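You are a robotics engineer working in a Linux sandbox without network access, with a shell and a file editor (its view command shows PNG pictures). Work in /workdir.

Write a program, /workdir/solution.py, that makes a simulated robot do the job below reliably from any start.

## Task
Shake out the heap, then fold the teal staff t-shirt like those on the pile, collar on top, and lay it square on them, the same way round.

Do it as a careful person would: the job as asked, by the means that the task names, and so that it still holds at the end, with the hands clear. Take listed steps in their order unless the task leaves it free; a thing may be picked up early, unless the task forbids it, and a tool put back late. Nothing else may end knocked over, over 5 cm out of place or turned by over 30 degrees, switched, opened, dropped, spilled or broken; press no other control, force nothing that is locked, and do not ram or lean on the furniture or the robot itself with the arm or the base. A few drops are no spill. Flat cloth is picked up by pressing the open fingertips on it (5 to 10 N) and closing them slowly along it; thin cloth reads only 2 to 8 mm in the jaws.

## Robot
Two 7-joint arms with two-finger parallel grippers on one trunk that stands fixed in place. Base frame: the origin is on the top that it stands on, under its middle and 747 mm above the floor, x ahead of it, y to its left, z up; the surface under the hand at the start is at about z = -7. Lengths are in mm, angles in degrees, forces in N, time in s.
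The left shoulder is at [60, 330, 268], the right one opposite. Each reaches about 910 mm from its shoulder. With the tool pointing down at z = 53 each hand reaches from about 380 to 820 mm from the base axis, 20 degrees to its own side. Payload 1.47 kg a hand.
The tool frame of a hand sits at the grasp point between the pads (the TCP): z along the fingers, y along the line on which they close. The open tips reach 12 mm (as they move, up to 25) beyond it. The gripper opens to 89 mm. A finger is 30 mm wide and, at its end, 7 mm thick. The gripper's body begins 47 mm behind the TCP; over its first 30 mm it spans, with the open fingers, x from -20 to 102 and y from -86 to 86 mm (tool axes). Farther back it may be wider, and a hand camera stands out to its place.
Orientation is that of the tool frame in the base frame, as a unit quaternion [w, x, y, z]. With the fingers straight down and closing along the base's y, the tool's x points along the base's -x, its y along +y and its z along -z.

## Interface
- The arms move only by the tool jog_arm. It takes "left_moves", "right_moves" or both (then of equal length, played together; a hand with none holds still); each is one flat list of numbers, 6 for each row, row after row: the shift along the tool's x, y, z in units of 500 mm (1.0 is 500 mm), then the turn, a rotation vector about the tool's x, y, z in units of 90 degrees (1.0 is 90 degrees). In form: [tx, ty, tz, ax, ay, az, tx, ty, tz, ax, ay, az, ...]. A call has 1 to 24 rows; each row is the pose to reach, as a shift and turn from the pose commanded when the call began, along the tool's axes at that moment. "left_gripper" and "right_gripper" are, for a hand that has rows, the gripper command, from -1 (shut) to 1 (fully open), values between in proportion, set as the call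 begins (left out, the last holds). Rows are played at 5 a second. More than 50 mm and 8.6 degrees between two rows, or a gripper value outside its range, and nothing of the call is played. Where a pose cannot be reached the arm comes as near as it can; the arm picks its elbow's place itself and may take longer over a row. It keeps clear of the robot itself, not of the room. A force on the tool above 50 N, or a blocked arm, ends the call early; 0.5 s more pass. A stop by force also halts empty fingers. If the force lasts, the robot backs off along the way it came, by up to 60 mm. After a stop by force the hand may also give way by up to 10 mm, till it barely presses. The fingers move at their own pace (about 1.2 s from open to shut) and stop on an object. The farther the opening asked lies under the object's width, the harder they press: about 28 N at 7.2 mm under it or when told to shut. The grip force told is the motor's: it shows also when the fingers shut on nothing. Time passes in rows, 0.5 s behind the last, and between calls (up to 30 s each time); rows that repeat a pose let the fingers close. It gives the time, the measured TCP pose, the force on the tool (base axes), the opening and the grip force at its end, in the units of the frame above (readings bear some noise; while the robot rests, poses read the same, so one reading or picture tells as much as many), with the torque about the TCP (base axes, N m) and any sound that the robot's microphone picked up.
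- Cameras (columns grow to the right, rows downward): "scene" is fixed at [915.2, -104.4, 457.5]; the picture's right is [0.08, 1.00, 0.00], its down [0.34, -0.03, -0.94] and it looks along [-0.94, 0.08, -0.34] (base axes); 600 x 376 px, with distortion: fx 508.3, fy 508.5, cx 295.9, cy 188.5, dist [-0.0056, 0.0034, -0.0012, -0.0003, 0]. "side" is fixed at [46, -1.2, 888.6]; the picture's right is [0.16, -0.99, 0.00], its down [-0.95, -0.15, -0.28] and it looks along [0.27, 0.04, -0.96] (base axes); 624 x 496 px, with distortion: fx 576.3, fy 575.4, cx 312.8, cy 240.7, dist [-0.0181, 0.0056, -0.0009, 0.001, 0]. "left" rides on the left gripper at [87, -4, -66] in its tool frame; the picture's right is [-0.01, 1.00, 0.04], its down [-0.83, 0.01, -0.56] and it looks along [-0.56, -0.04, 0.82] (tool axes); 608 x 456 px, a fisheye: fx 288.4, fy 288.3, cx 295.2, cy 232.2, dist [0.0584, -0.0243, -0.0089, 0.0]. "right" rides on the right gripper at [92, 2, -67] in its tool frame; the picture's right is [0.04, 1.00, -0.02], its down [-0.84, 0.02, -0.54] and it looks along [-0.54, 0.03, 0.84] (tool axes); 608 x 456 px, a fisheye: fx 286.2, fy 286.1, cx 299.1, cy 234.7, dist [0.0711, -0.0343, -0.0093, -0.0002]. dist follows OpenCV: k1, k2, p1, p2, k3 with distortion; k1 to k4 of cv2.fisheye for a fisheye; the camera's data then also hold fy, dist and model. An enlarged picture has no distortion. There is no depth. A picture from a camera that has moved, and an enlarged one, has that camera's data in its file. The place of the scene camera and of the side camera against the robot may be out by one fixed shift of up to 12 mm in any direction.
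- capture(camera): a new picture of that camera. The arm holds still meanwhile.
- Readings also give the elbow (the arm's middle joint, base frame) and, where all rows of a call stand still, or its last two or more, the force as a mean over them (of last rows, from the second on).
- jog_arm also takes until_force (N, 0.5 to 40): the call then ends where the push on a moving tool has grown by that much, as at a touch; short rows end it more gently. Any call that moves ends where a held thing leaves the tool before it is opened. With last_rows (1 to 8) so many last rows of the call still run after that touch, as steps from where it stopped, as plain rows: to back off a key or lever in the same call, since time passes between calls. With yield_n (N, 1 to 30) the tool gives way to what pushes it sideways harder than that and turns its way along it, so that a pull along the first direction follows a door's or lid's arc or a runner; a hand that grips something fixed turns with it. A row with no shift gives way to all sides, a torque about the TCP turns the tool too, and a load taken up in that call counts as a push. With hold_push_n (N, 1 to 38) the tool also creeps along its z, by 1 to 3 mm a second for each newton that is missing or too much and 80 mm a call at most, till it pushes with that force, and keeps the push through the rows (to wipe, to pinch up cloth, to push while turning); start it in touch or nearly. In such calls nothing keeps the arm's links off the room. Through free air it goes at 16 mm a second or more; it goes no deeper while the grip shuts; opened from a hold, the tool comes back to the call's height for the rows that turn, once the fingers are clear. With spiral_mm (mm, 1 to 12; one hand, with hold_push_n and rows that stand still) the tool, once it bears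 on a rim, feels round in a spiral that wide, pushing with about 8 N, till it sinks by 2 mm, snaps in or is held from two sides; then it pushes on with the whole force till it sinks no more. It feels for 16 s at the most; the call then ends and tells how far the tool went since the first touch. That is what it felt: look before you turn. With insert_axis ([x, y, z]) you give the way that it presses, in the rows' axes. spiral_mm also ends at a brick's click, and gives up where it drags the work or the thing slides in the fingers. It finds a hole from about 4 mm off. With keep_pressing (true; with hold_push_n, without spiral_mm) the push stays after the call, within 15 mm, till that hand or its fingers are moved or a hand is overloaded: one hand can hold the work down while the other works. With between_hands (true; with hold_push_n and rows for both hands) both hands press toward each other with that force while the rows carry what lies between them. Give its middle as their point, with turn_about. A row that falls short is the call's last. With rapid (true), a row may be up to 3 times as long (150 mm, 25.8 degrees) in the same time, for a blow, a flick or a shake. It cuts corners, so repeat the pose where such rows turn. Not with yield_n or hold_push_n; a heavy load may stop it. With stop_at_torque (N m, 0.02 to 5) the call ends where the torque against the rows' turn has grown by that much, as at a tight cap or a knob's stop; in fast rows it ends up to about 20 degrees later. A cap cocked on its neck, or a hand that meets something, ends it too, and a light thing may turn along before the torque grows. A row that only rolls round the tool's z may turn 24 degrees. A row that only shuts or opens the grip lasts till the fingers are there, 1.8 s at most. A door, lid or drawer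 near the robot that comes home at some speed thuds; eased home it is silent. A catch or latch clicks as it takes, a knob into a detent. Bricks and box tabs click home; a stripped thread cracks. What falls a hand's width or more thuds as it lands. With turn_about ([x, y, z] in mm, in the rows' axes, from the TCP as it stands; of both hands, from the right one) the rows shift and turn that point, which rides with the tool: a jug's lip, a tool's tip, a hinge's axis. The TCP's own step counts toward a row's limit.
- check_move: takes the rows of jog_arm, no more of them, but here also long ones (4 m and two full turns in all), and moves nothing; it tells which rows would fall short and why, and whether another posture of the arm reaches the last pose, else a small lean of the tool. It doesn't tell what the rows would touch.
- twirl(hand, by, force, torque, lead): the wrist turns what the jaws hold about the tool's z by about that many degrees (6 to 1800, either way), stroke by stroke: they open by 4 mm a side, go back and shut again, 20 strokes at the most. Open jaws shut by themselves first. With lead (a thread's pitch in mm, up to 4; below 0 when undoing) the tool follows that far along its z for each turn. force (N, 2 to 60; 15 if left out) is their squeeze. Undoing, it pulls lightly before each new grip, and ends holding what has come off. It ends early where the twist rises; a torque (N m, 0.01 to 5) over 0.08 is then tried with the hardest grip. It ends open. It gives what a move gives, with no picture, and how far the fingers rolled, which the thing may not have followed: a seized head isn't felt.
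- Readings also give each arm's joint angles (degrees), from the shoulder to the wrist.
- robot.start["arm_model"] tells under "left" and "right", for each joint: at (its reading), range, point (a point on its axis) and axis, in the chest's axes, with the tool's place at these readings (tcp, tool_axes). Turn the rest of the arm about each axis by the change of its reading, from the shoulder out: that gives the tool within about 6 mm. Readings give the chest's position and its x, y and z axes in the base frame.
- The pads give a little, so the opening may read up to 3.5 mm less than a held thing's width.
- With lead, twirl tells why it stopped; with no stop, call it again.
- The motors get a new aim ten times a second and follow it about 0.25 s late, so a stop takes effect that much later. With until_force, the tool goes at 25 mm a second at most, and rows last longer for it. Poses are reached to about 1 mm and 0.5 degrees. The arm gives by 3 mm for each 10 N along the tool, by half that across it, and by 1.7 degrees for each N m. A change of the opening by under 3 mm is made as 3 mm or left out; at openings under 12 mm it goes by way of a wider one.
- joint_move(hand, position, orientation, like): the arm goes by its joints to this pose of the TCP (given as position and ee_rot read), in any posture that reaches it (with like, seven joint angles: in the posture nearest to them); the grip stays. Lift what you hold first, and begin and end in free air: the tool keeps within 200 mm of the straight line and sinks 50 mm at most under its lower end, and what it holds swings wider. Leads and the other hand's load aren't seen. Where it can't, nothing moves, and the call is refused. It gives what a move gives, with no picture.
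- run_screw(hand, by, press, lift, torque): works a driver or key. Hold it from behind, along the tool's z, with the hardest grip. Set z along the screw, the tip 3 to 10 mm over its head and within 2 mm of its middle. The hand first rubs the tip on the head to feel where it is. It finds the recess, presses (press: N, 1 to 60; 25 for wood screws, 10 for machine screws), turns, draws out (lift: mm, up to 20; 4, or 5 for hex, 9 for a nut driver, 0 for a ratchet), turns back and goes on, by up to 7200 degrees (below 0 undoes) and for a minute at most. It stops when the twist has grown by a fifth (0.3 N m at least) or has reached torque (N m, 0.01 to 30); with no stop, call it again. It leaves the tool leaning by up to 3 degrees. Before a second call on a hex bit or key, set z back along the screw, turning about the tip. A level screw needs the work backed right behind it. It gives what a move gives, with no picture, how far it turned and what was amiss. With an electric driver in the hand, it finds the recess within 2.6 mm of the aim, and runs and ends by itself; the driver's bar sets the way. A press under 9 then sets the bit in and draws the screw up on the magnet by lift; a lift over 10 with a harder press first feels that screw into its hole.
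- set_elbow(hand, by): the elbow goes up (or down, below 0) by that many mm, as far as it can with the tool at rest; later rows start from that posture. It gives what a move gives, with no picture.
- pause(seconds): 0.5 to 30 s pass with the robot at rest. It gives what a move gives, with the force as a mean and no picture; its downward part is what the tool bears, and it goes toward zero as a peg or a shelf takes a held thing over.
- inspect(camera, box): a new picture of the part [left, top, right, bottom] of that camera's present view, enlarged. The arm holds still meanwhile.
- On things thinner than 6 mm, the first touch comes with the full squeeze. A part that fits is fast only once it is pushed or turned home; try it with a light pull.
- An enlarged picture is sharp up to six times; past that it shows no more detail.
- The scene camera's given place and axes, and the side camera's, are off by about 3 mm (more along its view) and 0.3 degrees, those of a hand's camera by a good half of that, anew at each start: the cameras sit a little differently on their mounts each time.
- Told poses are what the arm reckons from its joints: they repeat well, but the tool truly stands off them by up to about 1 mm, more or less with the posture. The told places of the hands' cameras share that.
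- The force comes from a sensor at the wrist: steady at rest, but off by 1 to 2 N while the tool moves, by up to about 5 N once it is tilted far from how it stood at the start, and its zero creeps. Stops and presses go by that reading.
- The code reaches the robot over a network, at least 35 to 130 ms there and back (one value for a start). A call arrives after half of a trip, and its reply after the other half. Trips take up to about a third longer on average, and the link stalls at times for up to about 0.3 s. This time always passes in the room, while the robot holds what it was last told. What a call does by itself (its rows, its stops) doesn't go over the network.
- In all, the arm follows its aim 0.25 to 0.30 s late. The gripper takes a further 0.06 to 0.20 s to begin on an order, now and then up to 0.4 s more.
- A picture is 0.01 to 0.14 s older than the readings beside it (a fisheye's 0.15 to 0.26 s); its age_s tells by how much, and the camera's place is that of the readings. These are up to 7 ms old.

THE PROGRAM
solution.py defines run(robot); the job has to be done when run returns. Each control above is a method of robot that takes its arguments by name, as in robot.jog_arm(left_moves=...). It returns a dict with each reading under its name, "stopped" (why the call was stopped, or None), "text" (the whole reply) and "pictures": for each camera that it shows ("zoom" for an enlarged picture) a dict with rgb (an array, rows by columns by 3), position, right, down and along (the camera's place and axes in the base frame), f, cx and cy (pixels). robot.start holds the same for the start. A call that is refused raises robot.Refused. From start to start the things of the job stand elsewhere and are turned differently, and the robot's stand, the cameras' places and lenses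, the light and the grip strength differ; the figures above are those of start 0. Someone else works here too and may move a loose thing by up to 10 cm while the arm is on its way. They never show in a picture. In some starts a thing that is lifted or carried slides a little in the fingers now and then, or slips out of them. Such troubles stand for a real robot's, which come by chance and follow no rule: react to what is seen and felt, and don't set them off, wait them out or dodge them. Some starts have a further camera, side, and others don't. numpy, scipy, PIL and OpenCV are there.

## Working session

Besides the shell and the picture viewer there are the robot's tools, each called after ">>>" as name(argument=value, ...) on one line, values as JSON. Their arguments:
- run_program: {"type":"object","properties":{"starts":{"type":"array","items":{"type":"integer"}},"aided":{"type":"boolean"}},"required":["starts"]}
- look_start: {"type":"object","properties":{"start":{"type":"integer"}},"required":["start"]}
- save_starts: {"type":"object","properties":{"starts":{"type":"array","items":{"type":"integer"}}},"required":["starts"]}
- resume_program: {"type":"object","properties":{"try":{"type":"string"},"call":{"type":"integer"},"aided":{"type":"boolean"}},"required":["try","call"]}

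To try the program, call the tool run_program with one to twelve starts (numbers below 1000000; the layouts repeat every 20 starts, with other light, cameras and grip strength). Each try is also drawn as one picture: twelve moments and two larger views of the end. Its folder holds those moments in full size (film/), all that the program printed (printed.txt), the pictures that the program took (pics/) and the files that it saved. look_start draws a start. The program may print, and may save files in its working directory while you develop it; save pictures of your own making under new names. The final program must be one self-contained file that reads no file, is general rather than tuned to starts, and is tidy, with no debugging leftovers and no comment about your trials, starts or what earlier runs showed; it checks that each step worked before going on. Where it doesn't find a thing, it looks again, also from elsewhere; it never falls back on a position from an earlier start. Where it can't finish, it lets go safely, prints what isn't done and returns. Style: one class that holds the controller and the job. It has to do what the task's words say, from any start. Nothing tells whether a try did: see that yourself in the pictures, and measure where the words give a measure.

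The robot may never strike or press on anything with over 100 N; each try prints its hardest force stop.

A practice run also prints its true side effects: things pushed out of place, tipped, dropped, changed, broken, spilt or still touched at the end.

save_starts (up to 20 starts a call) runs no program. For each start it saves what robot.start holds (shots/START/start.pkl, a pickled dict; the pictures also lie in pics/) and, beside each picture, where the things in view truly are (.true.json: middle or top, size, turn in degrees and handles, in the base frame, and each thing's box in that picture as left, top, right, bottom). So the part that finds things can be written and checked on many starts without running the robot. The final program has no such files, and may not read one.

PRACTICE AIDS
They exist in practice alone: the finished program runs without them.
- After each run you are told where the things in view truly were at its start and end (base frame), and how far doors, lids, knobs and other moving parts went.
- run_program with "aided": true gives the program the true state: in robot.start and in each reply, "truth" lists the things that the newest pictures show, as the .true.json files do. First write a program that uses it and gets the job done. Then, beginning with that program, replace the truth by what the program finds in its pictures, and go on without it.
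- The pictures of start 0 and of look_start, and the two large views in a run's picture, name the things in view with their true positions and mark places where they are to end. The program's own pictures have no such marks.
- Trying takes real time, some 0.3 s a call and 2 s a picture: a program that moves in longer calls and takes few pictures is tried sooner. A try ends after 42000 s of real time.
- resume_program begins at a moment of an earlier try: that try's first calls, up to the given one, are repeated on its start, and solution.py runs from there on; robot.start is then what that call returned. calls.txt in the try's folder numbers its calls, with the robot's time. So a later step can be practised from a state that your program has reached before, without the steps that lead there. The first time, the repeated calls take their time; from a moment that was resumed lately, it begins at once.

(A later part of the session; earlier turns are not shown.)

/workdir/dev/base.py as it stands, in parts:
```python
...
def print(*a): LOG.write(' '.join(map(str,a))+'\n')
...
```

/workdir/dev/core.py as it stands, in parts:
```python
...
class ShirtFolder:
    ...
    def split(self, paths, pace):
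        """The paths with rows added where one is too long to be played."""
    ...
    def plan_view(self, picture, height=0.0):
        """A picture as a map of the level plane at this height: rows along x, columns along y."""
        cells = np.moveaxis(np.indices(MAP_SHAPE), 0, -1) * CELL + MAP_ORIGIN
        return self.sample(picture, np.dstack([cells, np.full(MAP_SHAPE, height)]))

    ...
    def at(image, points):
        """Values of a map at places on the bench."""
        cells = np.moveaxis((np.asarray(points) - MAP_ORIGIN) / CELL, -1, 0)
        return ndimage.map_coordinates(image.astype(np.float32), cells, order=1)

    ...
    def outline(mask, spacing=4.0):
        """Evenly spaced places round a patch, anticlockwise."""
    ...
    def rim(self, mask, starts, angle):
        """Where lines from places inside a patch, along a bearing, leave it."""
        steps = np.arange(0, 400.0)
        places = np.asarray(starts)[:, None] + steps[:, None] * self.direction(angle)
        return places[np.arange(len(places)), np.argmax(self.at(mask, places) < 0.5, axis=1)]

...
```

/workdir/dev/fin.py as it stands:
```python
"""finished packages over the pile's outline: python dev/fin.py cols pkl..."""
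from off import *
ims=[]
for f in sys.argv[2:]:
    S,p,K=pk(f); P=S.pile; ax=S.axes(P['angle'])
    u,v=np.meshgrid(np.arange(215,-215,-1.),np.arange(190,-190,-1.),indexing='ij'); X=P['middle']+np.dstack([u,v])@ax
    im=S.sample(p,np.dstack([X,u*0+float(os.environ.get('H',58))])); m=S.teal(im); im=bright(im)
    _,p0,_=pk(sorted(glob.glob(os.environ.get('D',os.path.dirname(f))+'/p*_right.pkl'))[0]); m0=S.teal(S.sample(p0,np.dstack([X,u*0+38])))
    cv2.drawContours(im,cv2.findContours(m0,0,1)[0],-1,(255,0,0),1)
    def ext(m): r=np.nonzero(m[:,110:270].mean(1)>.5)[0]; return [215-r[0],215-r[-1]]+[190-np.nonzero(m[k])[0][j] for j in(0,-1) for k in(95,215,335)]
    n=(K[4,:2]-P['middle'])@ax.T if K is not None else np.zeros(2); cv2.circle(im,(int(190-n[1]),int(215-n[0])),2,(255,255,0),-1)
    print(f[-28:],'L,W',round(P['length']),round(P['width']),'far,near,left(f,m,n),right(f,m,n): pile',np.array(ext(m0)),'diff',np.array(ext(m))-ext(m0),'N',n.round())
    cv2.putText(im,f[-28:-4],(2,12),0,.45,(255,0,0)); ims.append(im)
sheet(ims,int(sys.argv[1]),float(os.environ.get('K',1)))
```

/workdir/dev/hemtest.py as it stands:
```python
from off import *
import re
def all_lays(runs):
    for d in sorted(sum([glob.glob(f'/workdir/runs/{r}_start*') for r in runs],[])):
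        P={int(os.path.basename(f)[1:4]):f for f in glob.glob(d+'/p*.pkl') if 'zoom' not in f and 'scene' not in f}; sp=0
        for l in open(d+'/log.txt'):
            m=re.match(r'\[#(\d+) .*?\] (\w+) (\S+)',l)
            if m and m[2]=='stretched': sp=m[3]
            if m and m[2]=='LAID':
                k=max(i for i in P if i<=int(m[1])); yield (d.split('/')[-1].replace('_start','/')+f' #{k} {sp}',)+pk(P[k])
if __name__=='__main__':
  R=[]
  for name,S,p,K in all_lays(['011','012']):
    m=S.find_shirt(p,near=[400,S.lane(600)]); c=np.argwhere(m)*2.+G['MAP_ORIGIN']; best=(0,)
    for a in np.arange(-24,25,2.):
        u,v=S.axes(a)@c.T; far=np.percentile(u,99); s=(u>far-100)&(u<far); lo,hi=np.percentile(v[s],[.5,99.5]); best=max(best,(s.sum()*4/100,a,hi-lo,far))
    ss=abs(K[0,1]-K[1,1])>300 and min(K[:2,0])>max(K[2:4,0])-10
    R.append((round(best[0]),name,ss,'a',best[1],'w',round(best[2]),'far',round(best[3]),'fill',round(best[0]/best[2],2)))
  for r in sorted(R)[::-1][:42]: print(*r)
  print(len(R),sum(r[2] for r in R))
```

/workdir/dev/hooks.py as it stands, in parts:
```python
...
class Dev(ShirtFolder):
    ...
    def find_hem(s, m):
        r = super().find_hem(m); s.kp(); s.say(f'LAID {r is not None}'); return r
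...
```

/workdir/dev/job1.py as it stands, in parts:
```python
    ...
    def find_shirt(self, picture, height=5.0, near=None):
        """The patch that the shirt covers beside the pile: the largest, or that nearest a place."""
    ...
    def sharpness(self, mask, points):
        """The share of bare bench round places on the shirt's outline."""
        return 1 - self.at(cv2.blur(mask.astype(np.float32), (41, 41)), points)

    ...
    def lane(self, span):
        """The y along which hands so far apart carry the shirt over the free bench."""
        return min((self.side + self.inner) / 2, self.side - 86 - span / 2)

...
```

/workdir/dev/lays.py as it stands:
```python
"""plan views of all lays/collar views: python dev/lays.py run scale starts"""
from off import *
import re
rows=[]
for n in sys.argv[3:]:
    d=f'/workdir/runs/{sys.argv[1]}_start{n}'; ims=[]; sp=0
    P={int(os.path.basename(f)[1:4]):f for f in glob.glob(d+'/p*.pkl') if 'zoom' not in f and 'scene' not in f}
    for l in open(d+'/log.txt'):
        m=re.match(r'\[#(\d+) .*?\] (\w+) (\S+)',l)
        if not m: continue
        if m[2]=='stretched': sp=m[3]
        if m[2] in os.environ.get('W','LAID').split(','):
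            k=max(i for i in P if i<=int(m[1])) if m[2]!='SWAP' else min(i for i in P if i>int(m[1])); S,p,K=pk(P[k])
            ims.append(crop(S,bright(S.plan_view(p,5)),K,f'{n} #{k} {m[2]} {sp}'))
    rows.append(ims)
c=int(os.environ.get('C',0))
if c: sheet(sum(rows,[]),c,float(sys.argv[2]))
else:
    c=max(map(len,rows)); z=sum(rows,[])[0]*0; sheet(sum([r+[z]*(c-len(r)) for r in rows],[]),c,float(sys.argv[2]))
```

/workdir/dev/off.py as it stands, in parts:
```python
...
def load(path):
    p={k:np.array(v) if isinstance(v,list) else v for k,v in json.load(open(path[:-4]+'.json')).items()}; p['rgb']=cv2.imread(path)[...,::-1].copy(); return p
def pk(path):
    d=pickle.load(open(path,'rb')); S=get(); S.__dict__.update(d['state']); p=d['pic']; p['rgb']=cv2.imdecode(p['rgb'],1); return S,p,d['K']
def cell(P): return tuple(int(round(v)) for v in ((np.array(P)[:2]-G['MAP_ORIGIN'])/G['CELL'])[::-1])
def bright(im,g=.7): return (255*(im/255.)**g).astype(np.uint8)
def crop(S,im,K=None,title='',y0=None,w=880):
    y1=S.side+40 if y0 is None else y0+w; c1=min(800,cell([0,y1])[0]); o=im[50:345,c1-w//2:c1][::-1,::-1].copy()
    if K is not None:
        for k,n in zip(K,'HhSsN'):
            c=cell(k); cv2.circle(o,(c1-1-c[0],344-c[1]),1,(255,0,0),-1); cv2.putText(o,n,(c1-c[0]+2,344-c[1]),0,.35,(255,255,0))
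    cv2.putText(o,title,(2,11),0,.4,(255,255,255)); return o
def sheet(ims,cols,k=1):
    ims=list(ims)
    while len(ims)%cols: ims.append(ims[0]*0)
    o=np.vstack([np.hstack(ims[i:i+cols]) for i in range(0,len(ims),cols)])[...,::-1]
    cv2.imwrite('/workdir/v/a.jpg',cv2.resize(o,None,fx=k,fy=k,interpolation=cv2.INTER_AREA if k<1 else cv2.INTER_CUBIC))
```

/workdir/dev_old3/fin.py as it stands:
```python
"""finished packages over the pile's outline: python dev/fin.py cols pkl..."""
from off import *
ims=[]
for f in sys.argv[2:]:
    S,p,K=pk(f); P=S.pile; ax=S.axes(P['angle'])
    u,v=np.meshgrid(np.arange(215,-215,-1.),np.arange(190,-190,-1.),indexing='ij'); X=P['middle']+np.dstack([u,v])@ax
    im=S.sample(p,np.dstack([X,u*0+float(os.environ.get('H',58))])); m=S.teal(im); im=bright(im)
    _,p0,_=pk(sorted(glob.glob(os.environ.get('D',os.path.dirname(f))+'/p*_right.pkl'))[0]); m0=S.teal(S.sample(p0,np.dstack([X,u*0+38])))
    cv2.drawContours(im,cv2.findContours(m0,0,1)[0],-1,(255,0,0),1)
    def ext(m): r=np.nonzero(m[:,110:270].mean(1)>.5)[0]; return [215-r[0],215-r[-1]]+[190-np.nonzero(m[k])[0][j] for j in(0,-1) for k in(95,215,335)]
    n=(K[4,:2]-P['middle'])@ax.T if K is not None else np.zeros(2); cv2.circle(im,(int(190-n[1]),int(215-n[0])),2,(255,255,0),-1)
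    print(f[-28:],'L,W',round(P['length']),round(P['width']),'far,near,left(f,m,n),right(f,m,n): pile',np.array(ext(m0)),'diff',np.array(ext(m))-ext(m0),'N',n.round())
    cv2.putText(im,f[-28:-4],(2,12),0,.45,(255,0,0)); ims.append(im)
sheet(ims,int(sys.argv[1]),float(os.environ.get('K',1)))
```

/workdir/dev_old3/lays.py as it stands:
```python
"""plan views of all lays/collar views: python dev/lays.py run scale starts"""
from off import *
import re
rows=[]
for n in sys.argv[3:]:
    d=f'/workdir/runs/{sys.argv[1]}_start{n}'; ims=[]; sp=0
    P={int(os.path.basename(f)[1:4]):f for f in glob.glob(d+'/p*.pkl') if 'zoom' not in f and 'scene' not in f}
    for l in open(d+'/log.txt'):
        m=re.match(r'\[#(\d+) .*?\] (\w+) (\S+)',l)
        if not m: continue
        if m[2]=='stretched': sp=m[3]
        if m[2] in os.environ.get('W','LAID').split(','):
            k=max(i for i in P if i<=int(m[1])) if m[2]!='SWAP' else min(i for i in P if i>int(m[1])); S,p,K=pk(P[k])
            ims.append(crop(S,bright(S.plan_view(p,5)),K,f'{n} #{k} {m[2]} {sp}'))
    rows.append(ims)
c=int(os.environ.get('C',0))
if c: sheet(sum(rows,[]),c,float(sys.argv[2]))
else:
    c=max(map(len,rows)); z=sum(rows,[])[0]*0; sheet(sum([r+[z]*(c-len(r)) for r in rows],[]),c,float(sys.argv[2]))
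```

View /workdir/v/a.jpg

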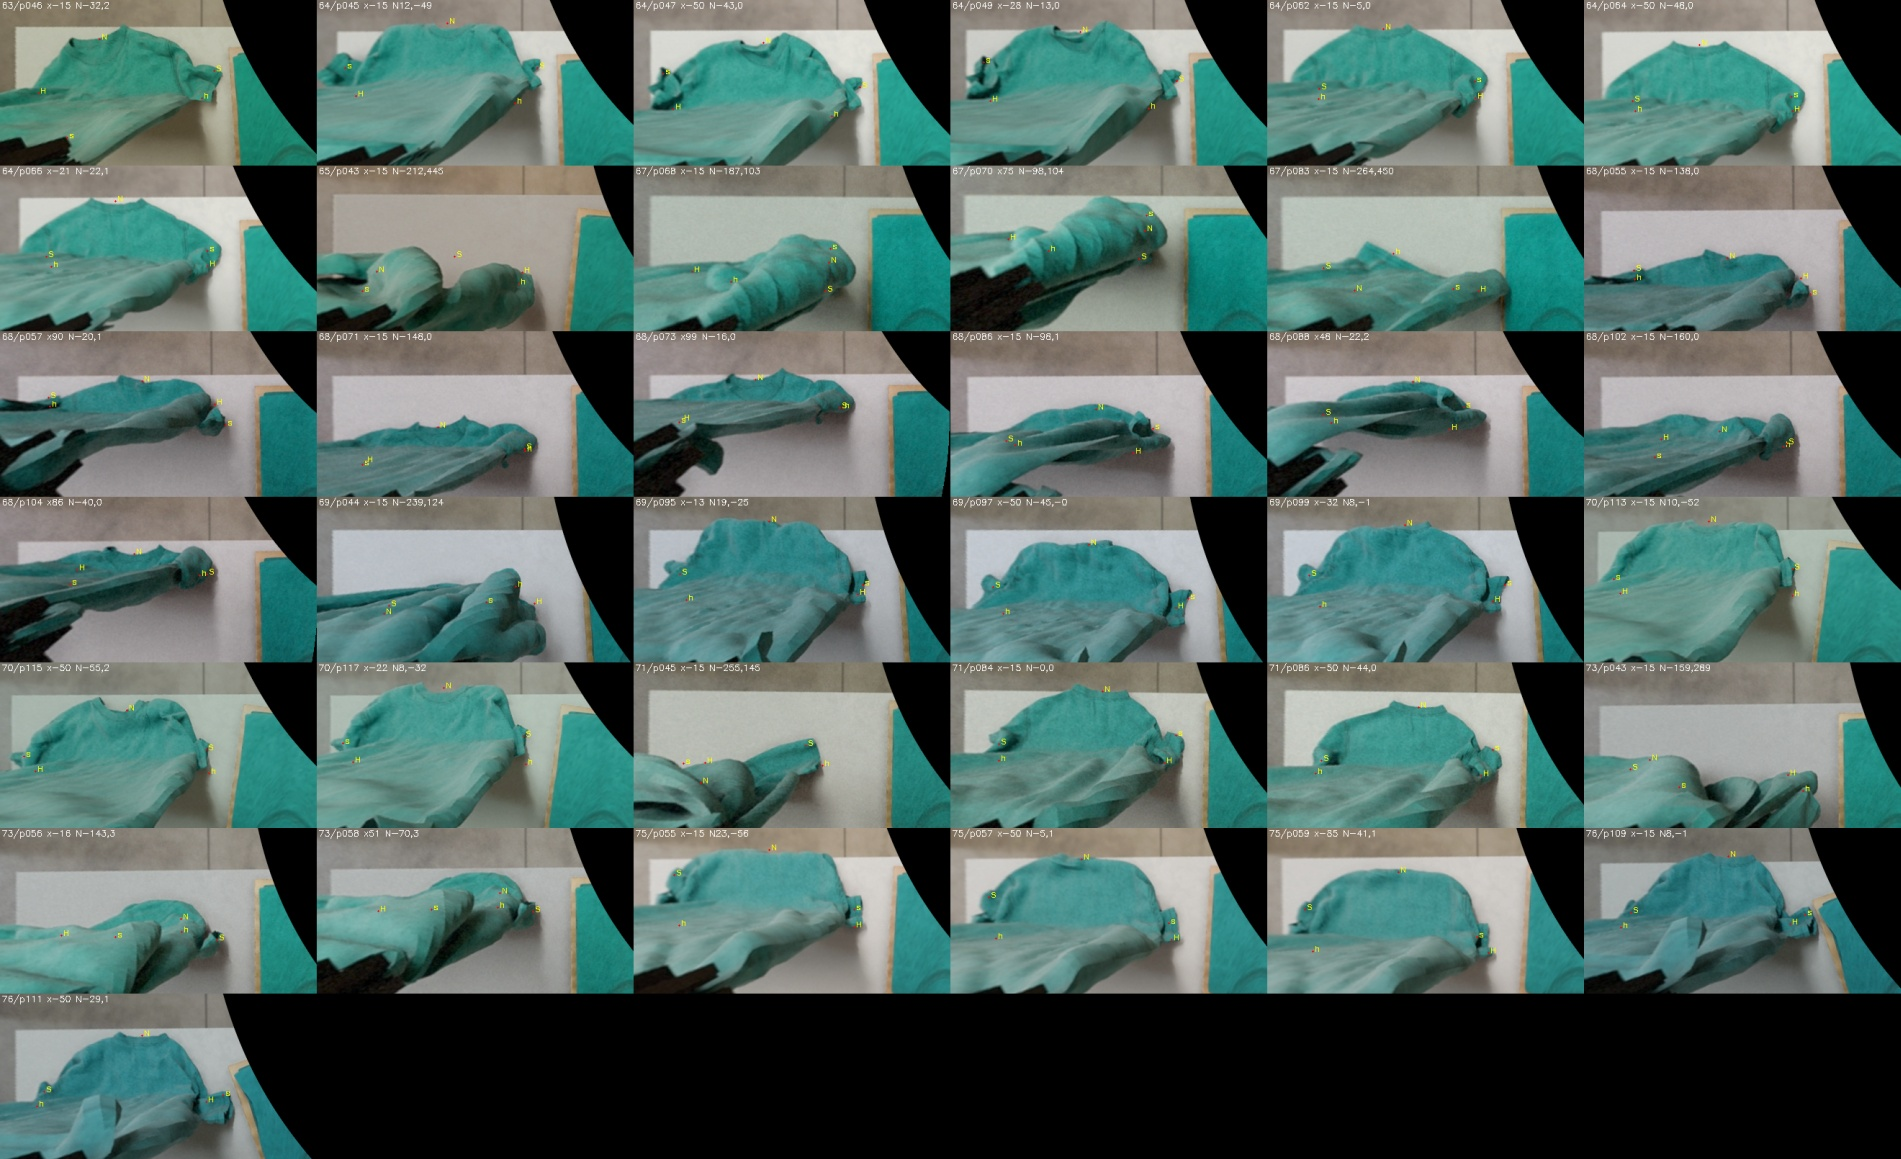

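```bash
cd /workdir; W=HALVED,TURNED,SWAP C=4 python dev/lays.py 015 1 63 64 68 71 73 75 76; cp v/a.jpg v/b.jpg; python dev/fin.py 2 runs/015_start64/p095_zoom.pkl runs/015_start71/p113_zoom.pkl
```

```text
ns/015_start64/p095_zoom.pkl L,W 334 264 far,near,left(f,m,n),right(f,m,n): pile [ 169 -163  134  134  137 -137 -133 -137] diff [-2  2  2  9  5  4 -5  0] N [-160.    7.]
ns/015_start71/p113_zoom.pkl L,W 339 266 far,near,left(f,m,n),right(f,m,n): pile [ 170 -166  135  136  139 -137 -134 -140] diff [-2  4  0  4  4 -7 -8  4] N [-165.   18.]
```

View /workdir/v/b.jpg

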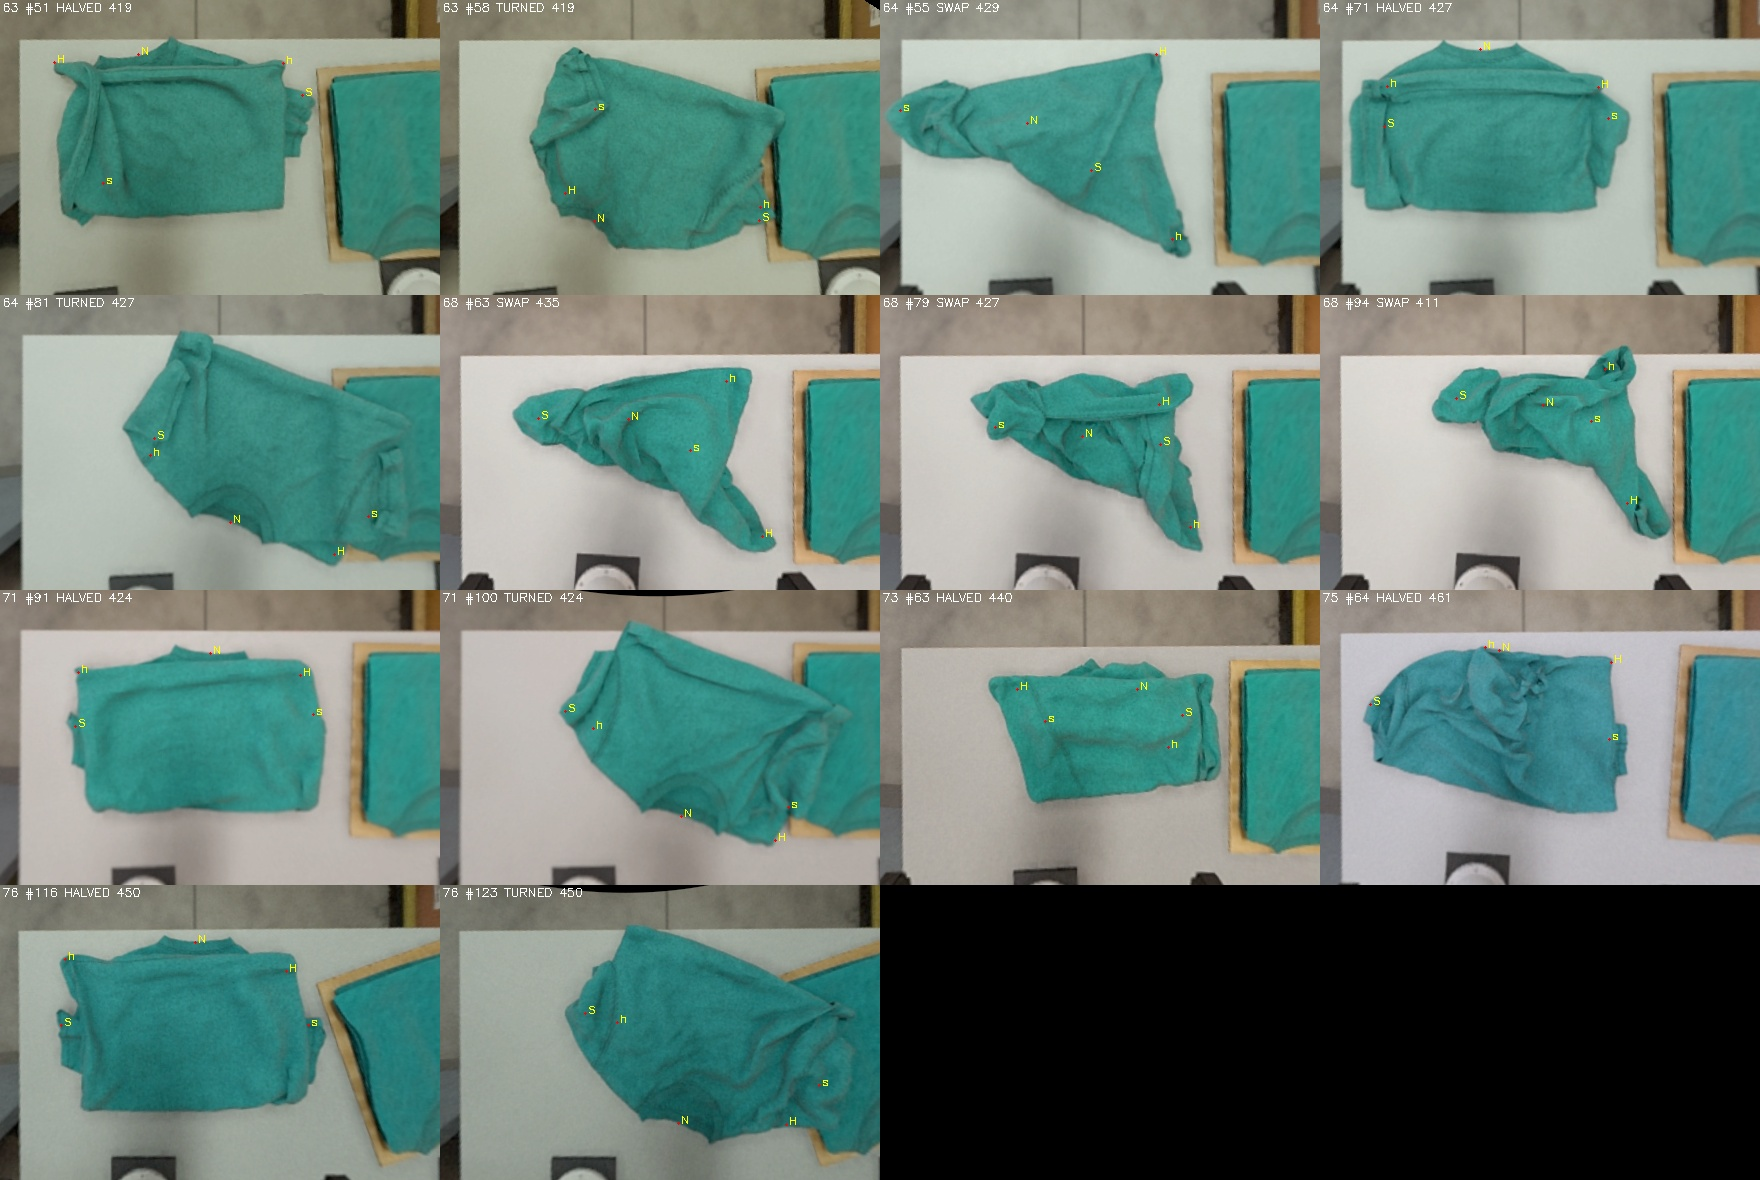

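View /workdir/v/a.jpg

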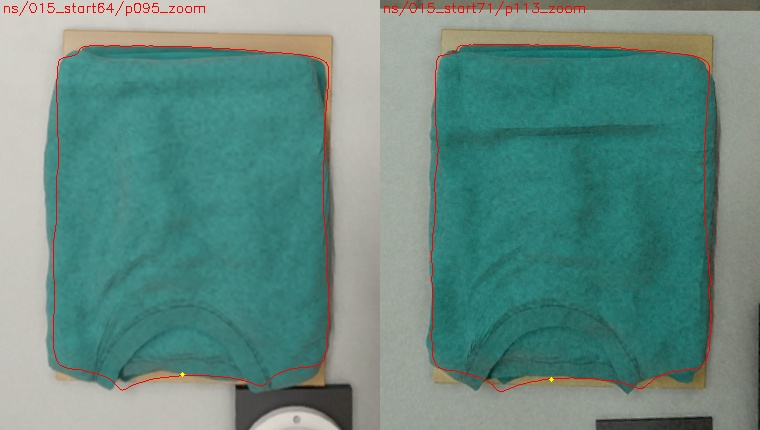

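```bash
cd /workdir
cp -r dev dev_old4; cat > /tmp/t.py <<'EOF'
import sys; sys.path.insert(0,'/workdir/dev')
from off import *
ims=[]
for n,k in ((75,97),(63,93),(70,47),(69,105)):
    S,p,K=pk(glob.glob(f'/workdir/runs/015_start{n}/p{k:03d}_*.pkl')[0]); ims.append(crop(S,bright(S.plan_view(p,4)),K,f'{n}')); print(K)
sheet(ims,2,2)
EOF
python /tmp/t.py
```

```text
[[ 235.6  519.1   92.9]
 [ 381.8  272.7   -0.1]
 [ 277.7 -136.7   51.9]
 [ 592.   292.4   -0.1]
 [ 385.1  -27.8    0.9]]
[[ 241.3  388.4   86.4]
 [ 390.8  123.7    0.4]
 [ 194.8 -295.4   49.4]
 [ 577.2  170.1    0.4]
 [ 498.9 -159.1   47.4]]
[[ 438.    14.6   22.6]
 [ 228.9 -248.6   65.6]
 [ 530.6   10.    -0.4]
 [ 261.7  443.3   31.6]
 [ 461.6  352.1    1.6]]
[[ 257.1 -179.2   97.9]
 [ 250.7  272.1   23.9]
 [ 470.   316.     5.9]
 [ 453.9 -223.8    1.9]
 [ 609.6   50.    -1.1]]
```

View /workdir/v/a.jpg

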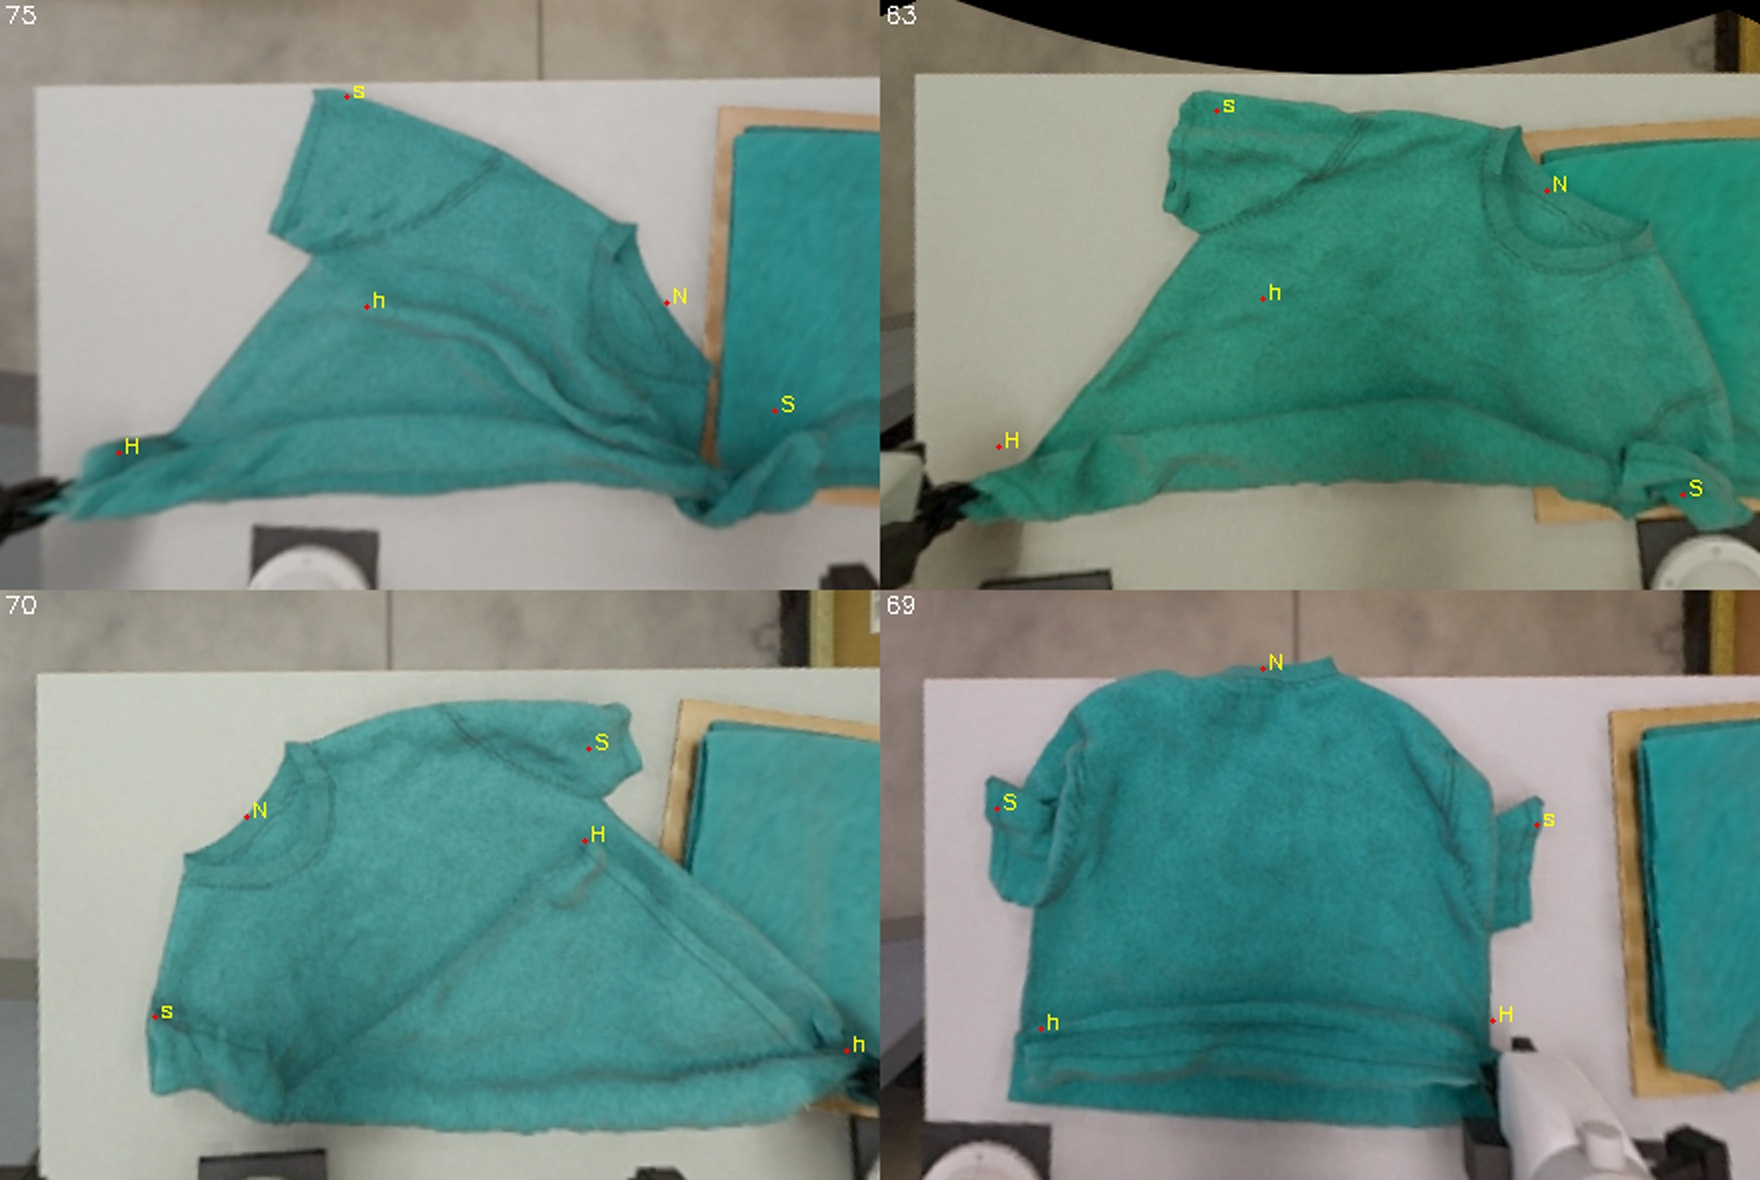

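```bash
cd /workdir; cat > dev/laydata.py <<'EOF'
from hemtest import *
def label(K,P):
    d=np.linalg.norm(K[:,:2]-P[:2],axis=1)-[0,0,15,15,45]; i=d.argmin()
    return ('HhSsN'[i] if d[i]<65 else '?'),round(d[i])
def data():
    for name,S,p,K in all_lays(['011','012','015']):
        sp=float(name.split()[-1]); y=S.lane(sp); m=S.find_shirt(p,near=[400,y]); yield name,S,p,K,sp,y,m
if __name__=='__main__':
  last=None
  for name,S,p,K,sp,y,m in data():
    o=S.outline(m); tip=o[np.argmax(o[:,0]+200*S.sharpness(m,o))]
    L,Rr=[label(K,np.array([250,y+q*(sp-40)/2]))[0] for q in(1,-1)]; rel='L' if S.pose['left'][0][2]>300 else 'R'
    if name.split()[0]!=last: last=name.split()[0]; print('\n'+last,end=': ')
    print(f"{L}{Rr}{sp:.0f} {'HEM' if S.find_hem(m) is not None else label(K,tip)[0]+f'{tip[1]-y:+.0f}'} {rel}",end=' | ')
EOF
cd dev; python laydata.py
```

```text
011/12: SH682 s-116 R | S?659 HEM L | 
011/14: ?S682 ?-393 R | ??682 h-216 L | 
011/19: SH682 s+46 R | Ss472 HEM L | 
011/3: HS682 s+28 R | hN465 S-24 L | Ss607 HEM R | 
011/4: sS682 HEM R | sh450 S-262 L | 
011/5: N?682 ?-63 R | NH528 ?-185 L | h?428 N+91 R | ??682 S+57 L | 
011/8: SH623 h-44 R | Sh474 s+67 L | sh682 N+196 R | sS467 h-296 L | 
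012/20: s?682 S-176 R | sS585 HEM L | hH344 N+4 L | NH610 h-262 R | NS443 HEM L | 
012/21: NH682 s+32 R | Ss575 HEM L | 
012/22: HS682 h+40 R | Hs540 S-144 L | Ss631 HEM R | 
012/23: HS670 s-48 R | Hs554 ?-143 L | Ss623 HEM R | Sh539 s+38 L | s?602 S-160 R | sS682 HEM L | 
012/24: sS682 H-76 R | sH532 S+102 L | SH682 s-149 R | Ss610 HEM L | hs572 S-41 R | ?S616 s+105 L | 
012/25: s?682 S-81 R | sS589 HEM L | HS626 s+186 R | HN524 S+56 L | S?576 HEM R | SH588 s-126 L | 
012/27: Ss667 ?-195 R | Sh397 s-150 L | sh471 ?+6 R | sH576 ?-8 L | SH618 s-38 R | Ss588 HEM L | 
012/28: SH682 h-82 R | Sh543 H-232 L | hN331 s-130 R | hs682 S+172 L | Ss571 HEM R | 
012/32: SH682 s-224 R | Ss670 HEM L | 
012/35: S?682 h-53 R | Sh545 ?+18 L | s?682 S-118 R | sS604 HEM L | hH377 N+38 L | 
012/36: NH682 s+9 R | Ss517 ?-0 L | hs617 S+51 R | HS614 s+61 L | sS682 HEM R | s?603 S-130 L | 
012/39: SH682 s-123 R | Ss591 HEM L | 
015/60: Nh682 H-149 R | NH645 h-137 L | hH493 N-54 R | hN682 ?-216 L | HN633 h+177 R | HN682 s-95 R | 
015/63: HN682 h+168 R | HS682 s+148 R | Hs521 S-61 L | Ss667 H-175 R | 
015/64: sS675 HEM R | 
015/65: Nh631 S+134 R | NH417 ?-231 L | Nh682 H-105 R | NH592 ?+113 L | NH607 S+69 R | 
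015/67: SH622 ?-214 R | S?328 ?-122 L | HN593 s-154 R | Hs470 S-174 L | SH477 ?+88 R | Nh525 s+198 L | sh672 S-159 R | 
015/68: SH683 s-224 R | Ss682 HEM L | Hh413 N-70 L | 
015/69: SH649 ?+15 R | NH682 s+24 R | Ss522 HEM L | hH449 N-65 L | NH609 H-313 R | 
015/70: sS668 h-194 R | sh682 S-155 L | Sh500 s+38 R | Ss615 H-194 L | Hs505 S-166 R | HS682 s+122 L | sS611 HEM R | H?442 N+55 R | 
015/71: sS682 h+44 R | Nh436 S-135 L | NH564 s+62 R | Ss682 HEM L | 
015/73: SH618 H-268 R | Nh456 H-166 L | HS682 s+67 R | hs546 ?+0 L | Ss650 H-200 R | 
015/75: SH682 s-229 R | Ss644 HEM L | HS682 s+142 R | HN541 S-149 L | 
015/76: NH682 h-131 R | Nh608 S+157 L | Sh495 s+117 R | Ss585 s-276 L | hN682 H+137 R | 
```

```bash
cd /workdir/dev; cat > /tmp/prep.py <<'EOF'
import sys; sys.path.insert(0,'/workdir/dev')
from laydata import *
D=[]
for name,S,p,K,sp,y,m in data():
    if S.find_hem(m) is None or 1: D.append((name,{k:v for k,v in S.__dict__.items() if k not in('robot','reading')},bright(S.plan_view(p,5)),K,sp,y,m))
pickle.dump(D,open('/tmp/lays.pkl','wb'))
EOF
python /tmp/prep.py; cat > /tmp/t.py <<'EOF'
import sys; sys.path.insert(0,'/workdir/dev')
from laydata import *
D=pickle.load(open('/tmp/lays.pkl','rb')); S=get()
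half=np.array([82+0j,375+185j,275+300j,232+275j,232+650j]); poly=np.r_[half,-half[::-1].conj(),half[:1]]
run=np.r_[0,np.cumsum(abs(np.diff(poly)))]; T=np.interp(np.arange(0,run[-1],8),run,poly); Hd=T[::3]*.95+16j
A,B=[a.ravel() for a in np.meshgrid(Hd,Hd)]; d=abs(A-B); ims=[]
for name,st,im,K,sp,y,m in D:
    S.__dict__.update(st)
    if S.find_hem(m) is not None: continue
    ok=(d>sp-35)&(d<sp+(50 if sp<678 else 150)); a,b=A[ok],B[ok]
    Z=(T-((a+b)/2)[:,None])/((a-b)/abs(a-b))[:,None]
    ys=np.arange(-300,301,12.); P=np.zeros((len(a),len(ys)+2)); np.maximum.at(P,(np.arange(len(a))[:,None],np.clip(np.round((Z.real+312)/12).astype(int),0,len(ys)+1)),abs(Z.imag)); P=P[:,1:-1]
    best=(1e9,)
    for dy in (-24,-12,0,12,24):
        obs=S.rim(1-m,np.c_[ys*0+640,ys+y+dy],180)[:,0]; v=(ys+y+dy>S.inner); obs[obs>=640]=0; obs=np.maximum(obs,335)
        for dx in (-24,-12,0,12,24,36):
            off=obs.max()+dx-P.max(1); c=abs(np.maximum(P+off[:,None],335)-obs)[:,v].mean(1); i=c.argmin(); best=min(best,(c[i],i,off[i],dy))
    c,i,off,dy=best; im=im.copy()
    if obs.max()<420: continue
    cv2.polylines(im,[np.array([cell([abs(z.imag)+off,z.real+y+dy]) for z in Z[i]])],True,(255,0,255))
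    ims.append(crop(S,im,K,name+f' c{c:.0f}')[:250])
print(len(ims)); k=int(sys.argv[1]); sheet(ims[k:k+42],7,.62)
EOF
python /tmp/t.py 0
```

```text
80
```

View /workdir/v/a.jpg

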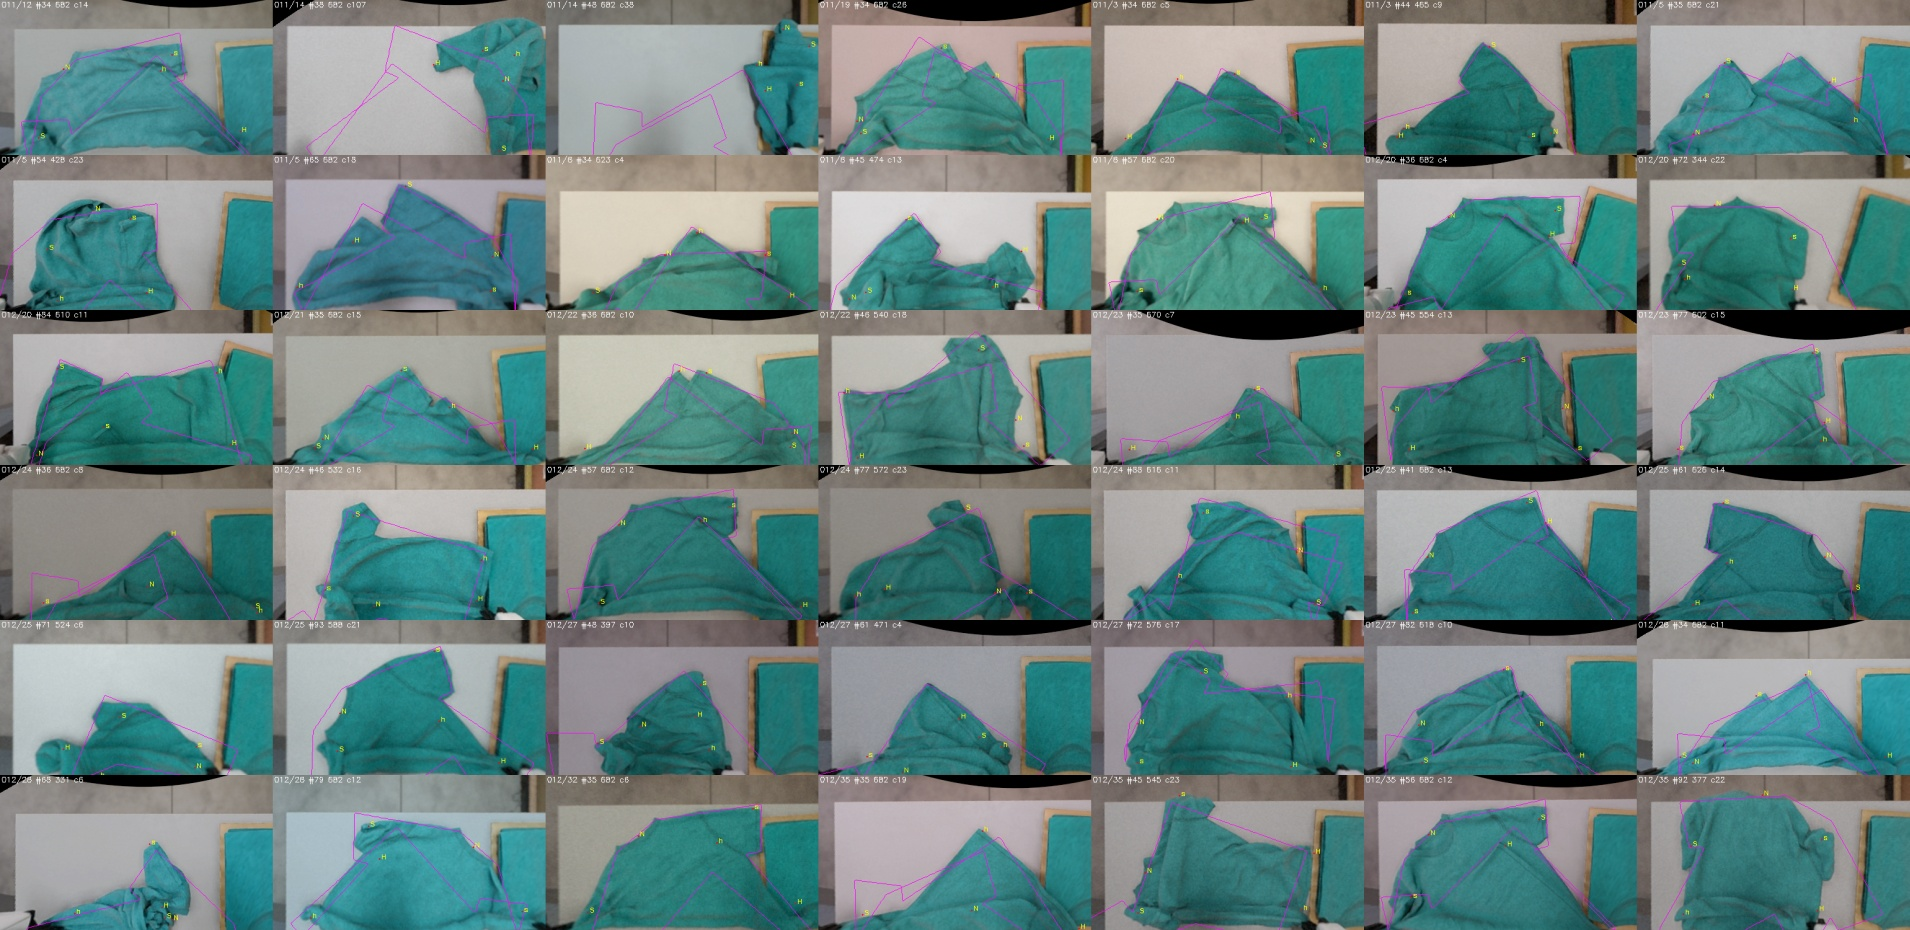

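```bash
cd /workdir/dev; python - <<'EOF'
s=open('/tmp/t.py').read()
s=s[:s.index("    if obs.max()<420")]+'''    L,Rr=[label(K,np.array([250,y+q*(sp-40)/2]))[0] for q in(1,-1)]; t=(L in 'Hh')-(Rr in 'Hh')
    if t==0: t=(Rr in 'SsN')-(L in 'SsN')
    if obs.max()<420 or t==0 or '/14' in name: continue
    ys=np.arange(-300,301,10.); ys=ys[ys+y>S.inner-15]; obs=S.rim(1-m,np.c_[ys*0+660,ys+y],180)[:,0]; obs[obs>=660]=0; obs=np.maximum(obs,max(335,obs.max()-200))
    df=obs[3:]-obs[:-3]; f1=-df.min()-df.max(); w=obs-obs.min(); f2=-(w@ys)/w.sum(); o=S.outline(m); tip=o[np.argmax(o[:,0]+200*S.sharpness(m,o))]; f3=tip[1]-y+f2
    # deepest concavity on the far outline
    far=o[o[:,0]>max(360,tip[0]-200)]; sh=S.sharpness(m,far); f4=(far[sh.argmin(),1]-tip[1])
    r=[f1*t,f2*t,f3*t,f4*t,(a[i].imag-b[i].imag)*t]; ims.append(r); print(name,L,Rr,label(K,tip)[0],np.round(r),round(sh.min(),2)) if min(r[2:])<0 else 0
print(len(ims),(np.array(ims)>0).mean(0)*100)
'''
exec(s)
EOF
```

```text
011/12 #34 682 S H s [100.  64. 180. -15. 504.] 0.22
011/19 #34 682 S H s [  28.   76.   30.   53. -543.] 0.27
011/3 #34 682 H S s [ 24. -53. -25.  66. 581.] 0.28
011/5 #35 682 N ? ? [   6.   42.  105. -155. -605.] 0.28
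011/5 #54 428 h ? N [ -39.  -46.   45.  -95. -307.] 0.44
011/8 #34 623 S H h [-13. -73. -29. -78. 332.] 0.39
011/8 #45 474 S h s [ 51.  20. -47.  67. 459.] 0.28
011/8 #57 682 s h N [  91.   71. -125.  290.  493.] 0.23
012/20 #36 682 s ? S [-77.  36. 212. -36. 376.] 0.21
012/20 #84 610 N H h [ -40.   49.  311. -362.  618.] 0.29
012/21 #35 682 N H s [  25.   54.   22.   77. -569.] 0.18
012/22 #36 682 H S h [ 10.  30.  70. -37. 544.] 0.27
012/22 #46 540 H s S [  12.   66.  -79.  115. -440.] 0.29
012/23 #35 670 H S s [  40.   81.   33.  -54. -508.] 0.49
012/23 #45 554 H s ? [   5.   39. -104.  139. -463.] 0.25
012/23 #77 602 s ? S [140.  -6. 154. -17. 492.] 0.31
012/24 #46 532 s H S [ -26.    0. -102.   40.  157.] 0.26
012/24 #57 682 S H s [141.  46. 195. -26. 481.] 0.31
012/24 #77 572 h s S [  -6.    8.  -33.   73. -504.] 0.27
012/24 #88 616 ? S s [  68.   33.  138.   -6. -159.] 0.32
012/25 #61 626 H S s [143. -51. 135.  -8. 456.] 0.23
012/25 #71 524 H N S [  59.   32.   88.  -40. -197.] 0.47
012/27 #61 471 s h ? [-19. -22. -28.  48. 256.] 0.48
012/27 #72 576 s H ? [ -4.  42.  49.  -7. 618.] 0.28
012/28 #34 682 S H h [   9.  -31.   51. -109.  557.] 0.34
012/28 #68 331 h N s [ 84. 148.  18. -53. 346.] 0.41
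012/32 #35 682 S H s [-47. -18. 206. -33. 432.] 0.28
012/35 #35 682 S ? h [  8. -72. -19. -76. 543.] 0.47
012/35 #45 545 S h ? [-54.  19.   1.  -6. 172.] 0.27
012/35 #56 682 s ? S [155.  70. 188. -26. 492.] 0.28
012/36 #55 617 h s S [  18.    9.   60.  192. -206.] 0.38
012/36 #65 614 H S s [  81.   31.   91.  -68. -142.] 0.34
015/60 #36 682 N h H [   2.  -19.  129. -177.  504.] 0.33
015/60 #71 682 h N ? [ 109.  -46. -262.   58.  448.] 0.37
015/63 #37 682 H N h [  35.  -32.  136. -161.  605.] 0.29
015/63 #93 682 H S s [181. -12. 136.  -0. -63.] 0.29
015/63 #104 521 H s S [  49.   87.   26.   39. -358.] 0.25
015/65 #79 682 N h H [ 28.   5. 110. -86. 569.] 0.27
015/67 #48 328 S ? ? [ -43.  -87.   35. -160. -285.] 0.41
015/67 #75 470 H s S [ -68.  116.  -58.   92. -408.] 0.46
015/67 #88 477 S H ? [ -59.  -20. -107.  179.  169.] 0.41
015/67 #99 525 N h s [  -2.   40. -158.  110.  502.] 0.3
015/68 #35 683 S H s [ 129.  -32.  192. -364.  443.] 0.44
015/69 #75 682 N H s [  13.   33.    9.   65. -565.] 0.28
015/70 #47 682 s h S [-10.  22. 177. -18. 352.] 0.27
015/70 #81 505 H s S [ -18.   64. -103.  109.  508.] 0.26
015/70 #122 442 H ? N [ -23.  -10.   46.  187. -212.] 0.33
015/71 #50 436 N h S [  76.  -44.   91.   21. -185.] 0.47
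015/73 #105 546 h s ? [  38.   34.   35.   26. -391.] 0.27
015/75 #35 682 S H s [ 106.  -38.  191. -374.  432.] 0.44
015/75 #108 541 H N S [ 30.  99. -50.  82. 544.] 0.26
015/76 #36 682 N H h [  22.  -34.   97. -175.  531.] 0.45
015/76 #58 495 S h s [ 26.  35. -82.  79. 476.] 0.25
015/76 #101 682 h N H [  28.  -41.   96. -150.  530.] 0.31
68 [75.  61.8 75.  54.4 70.6]
```

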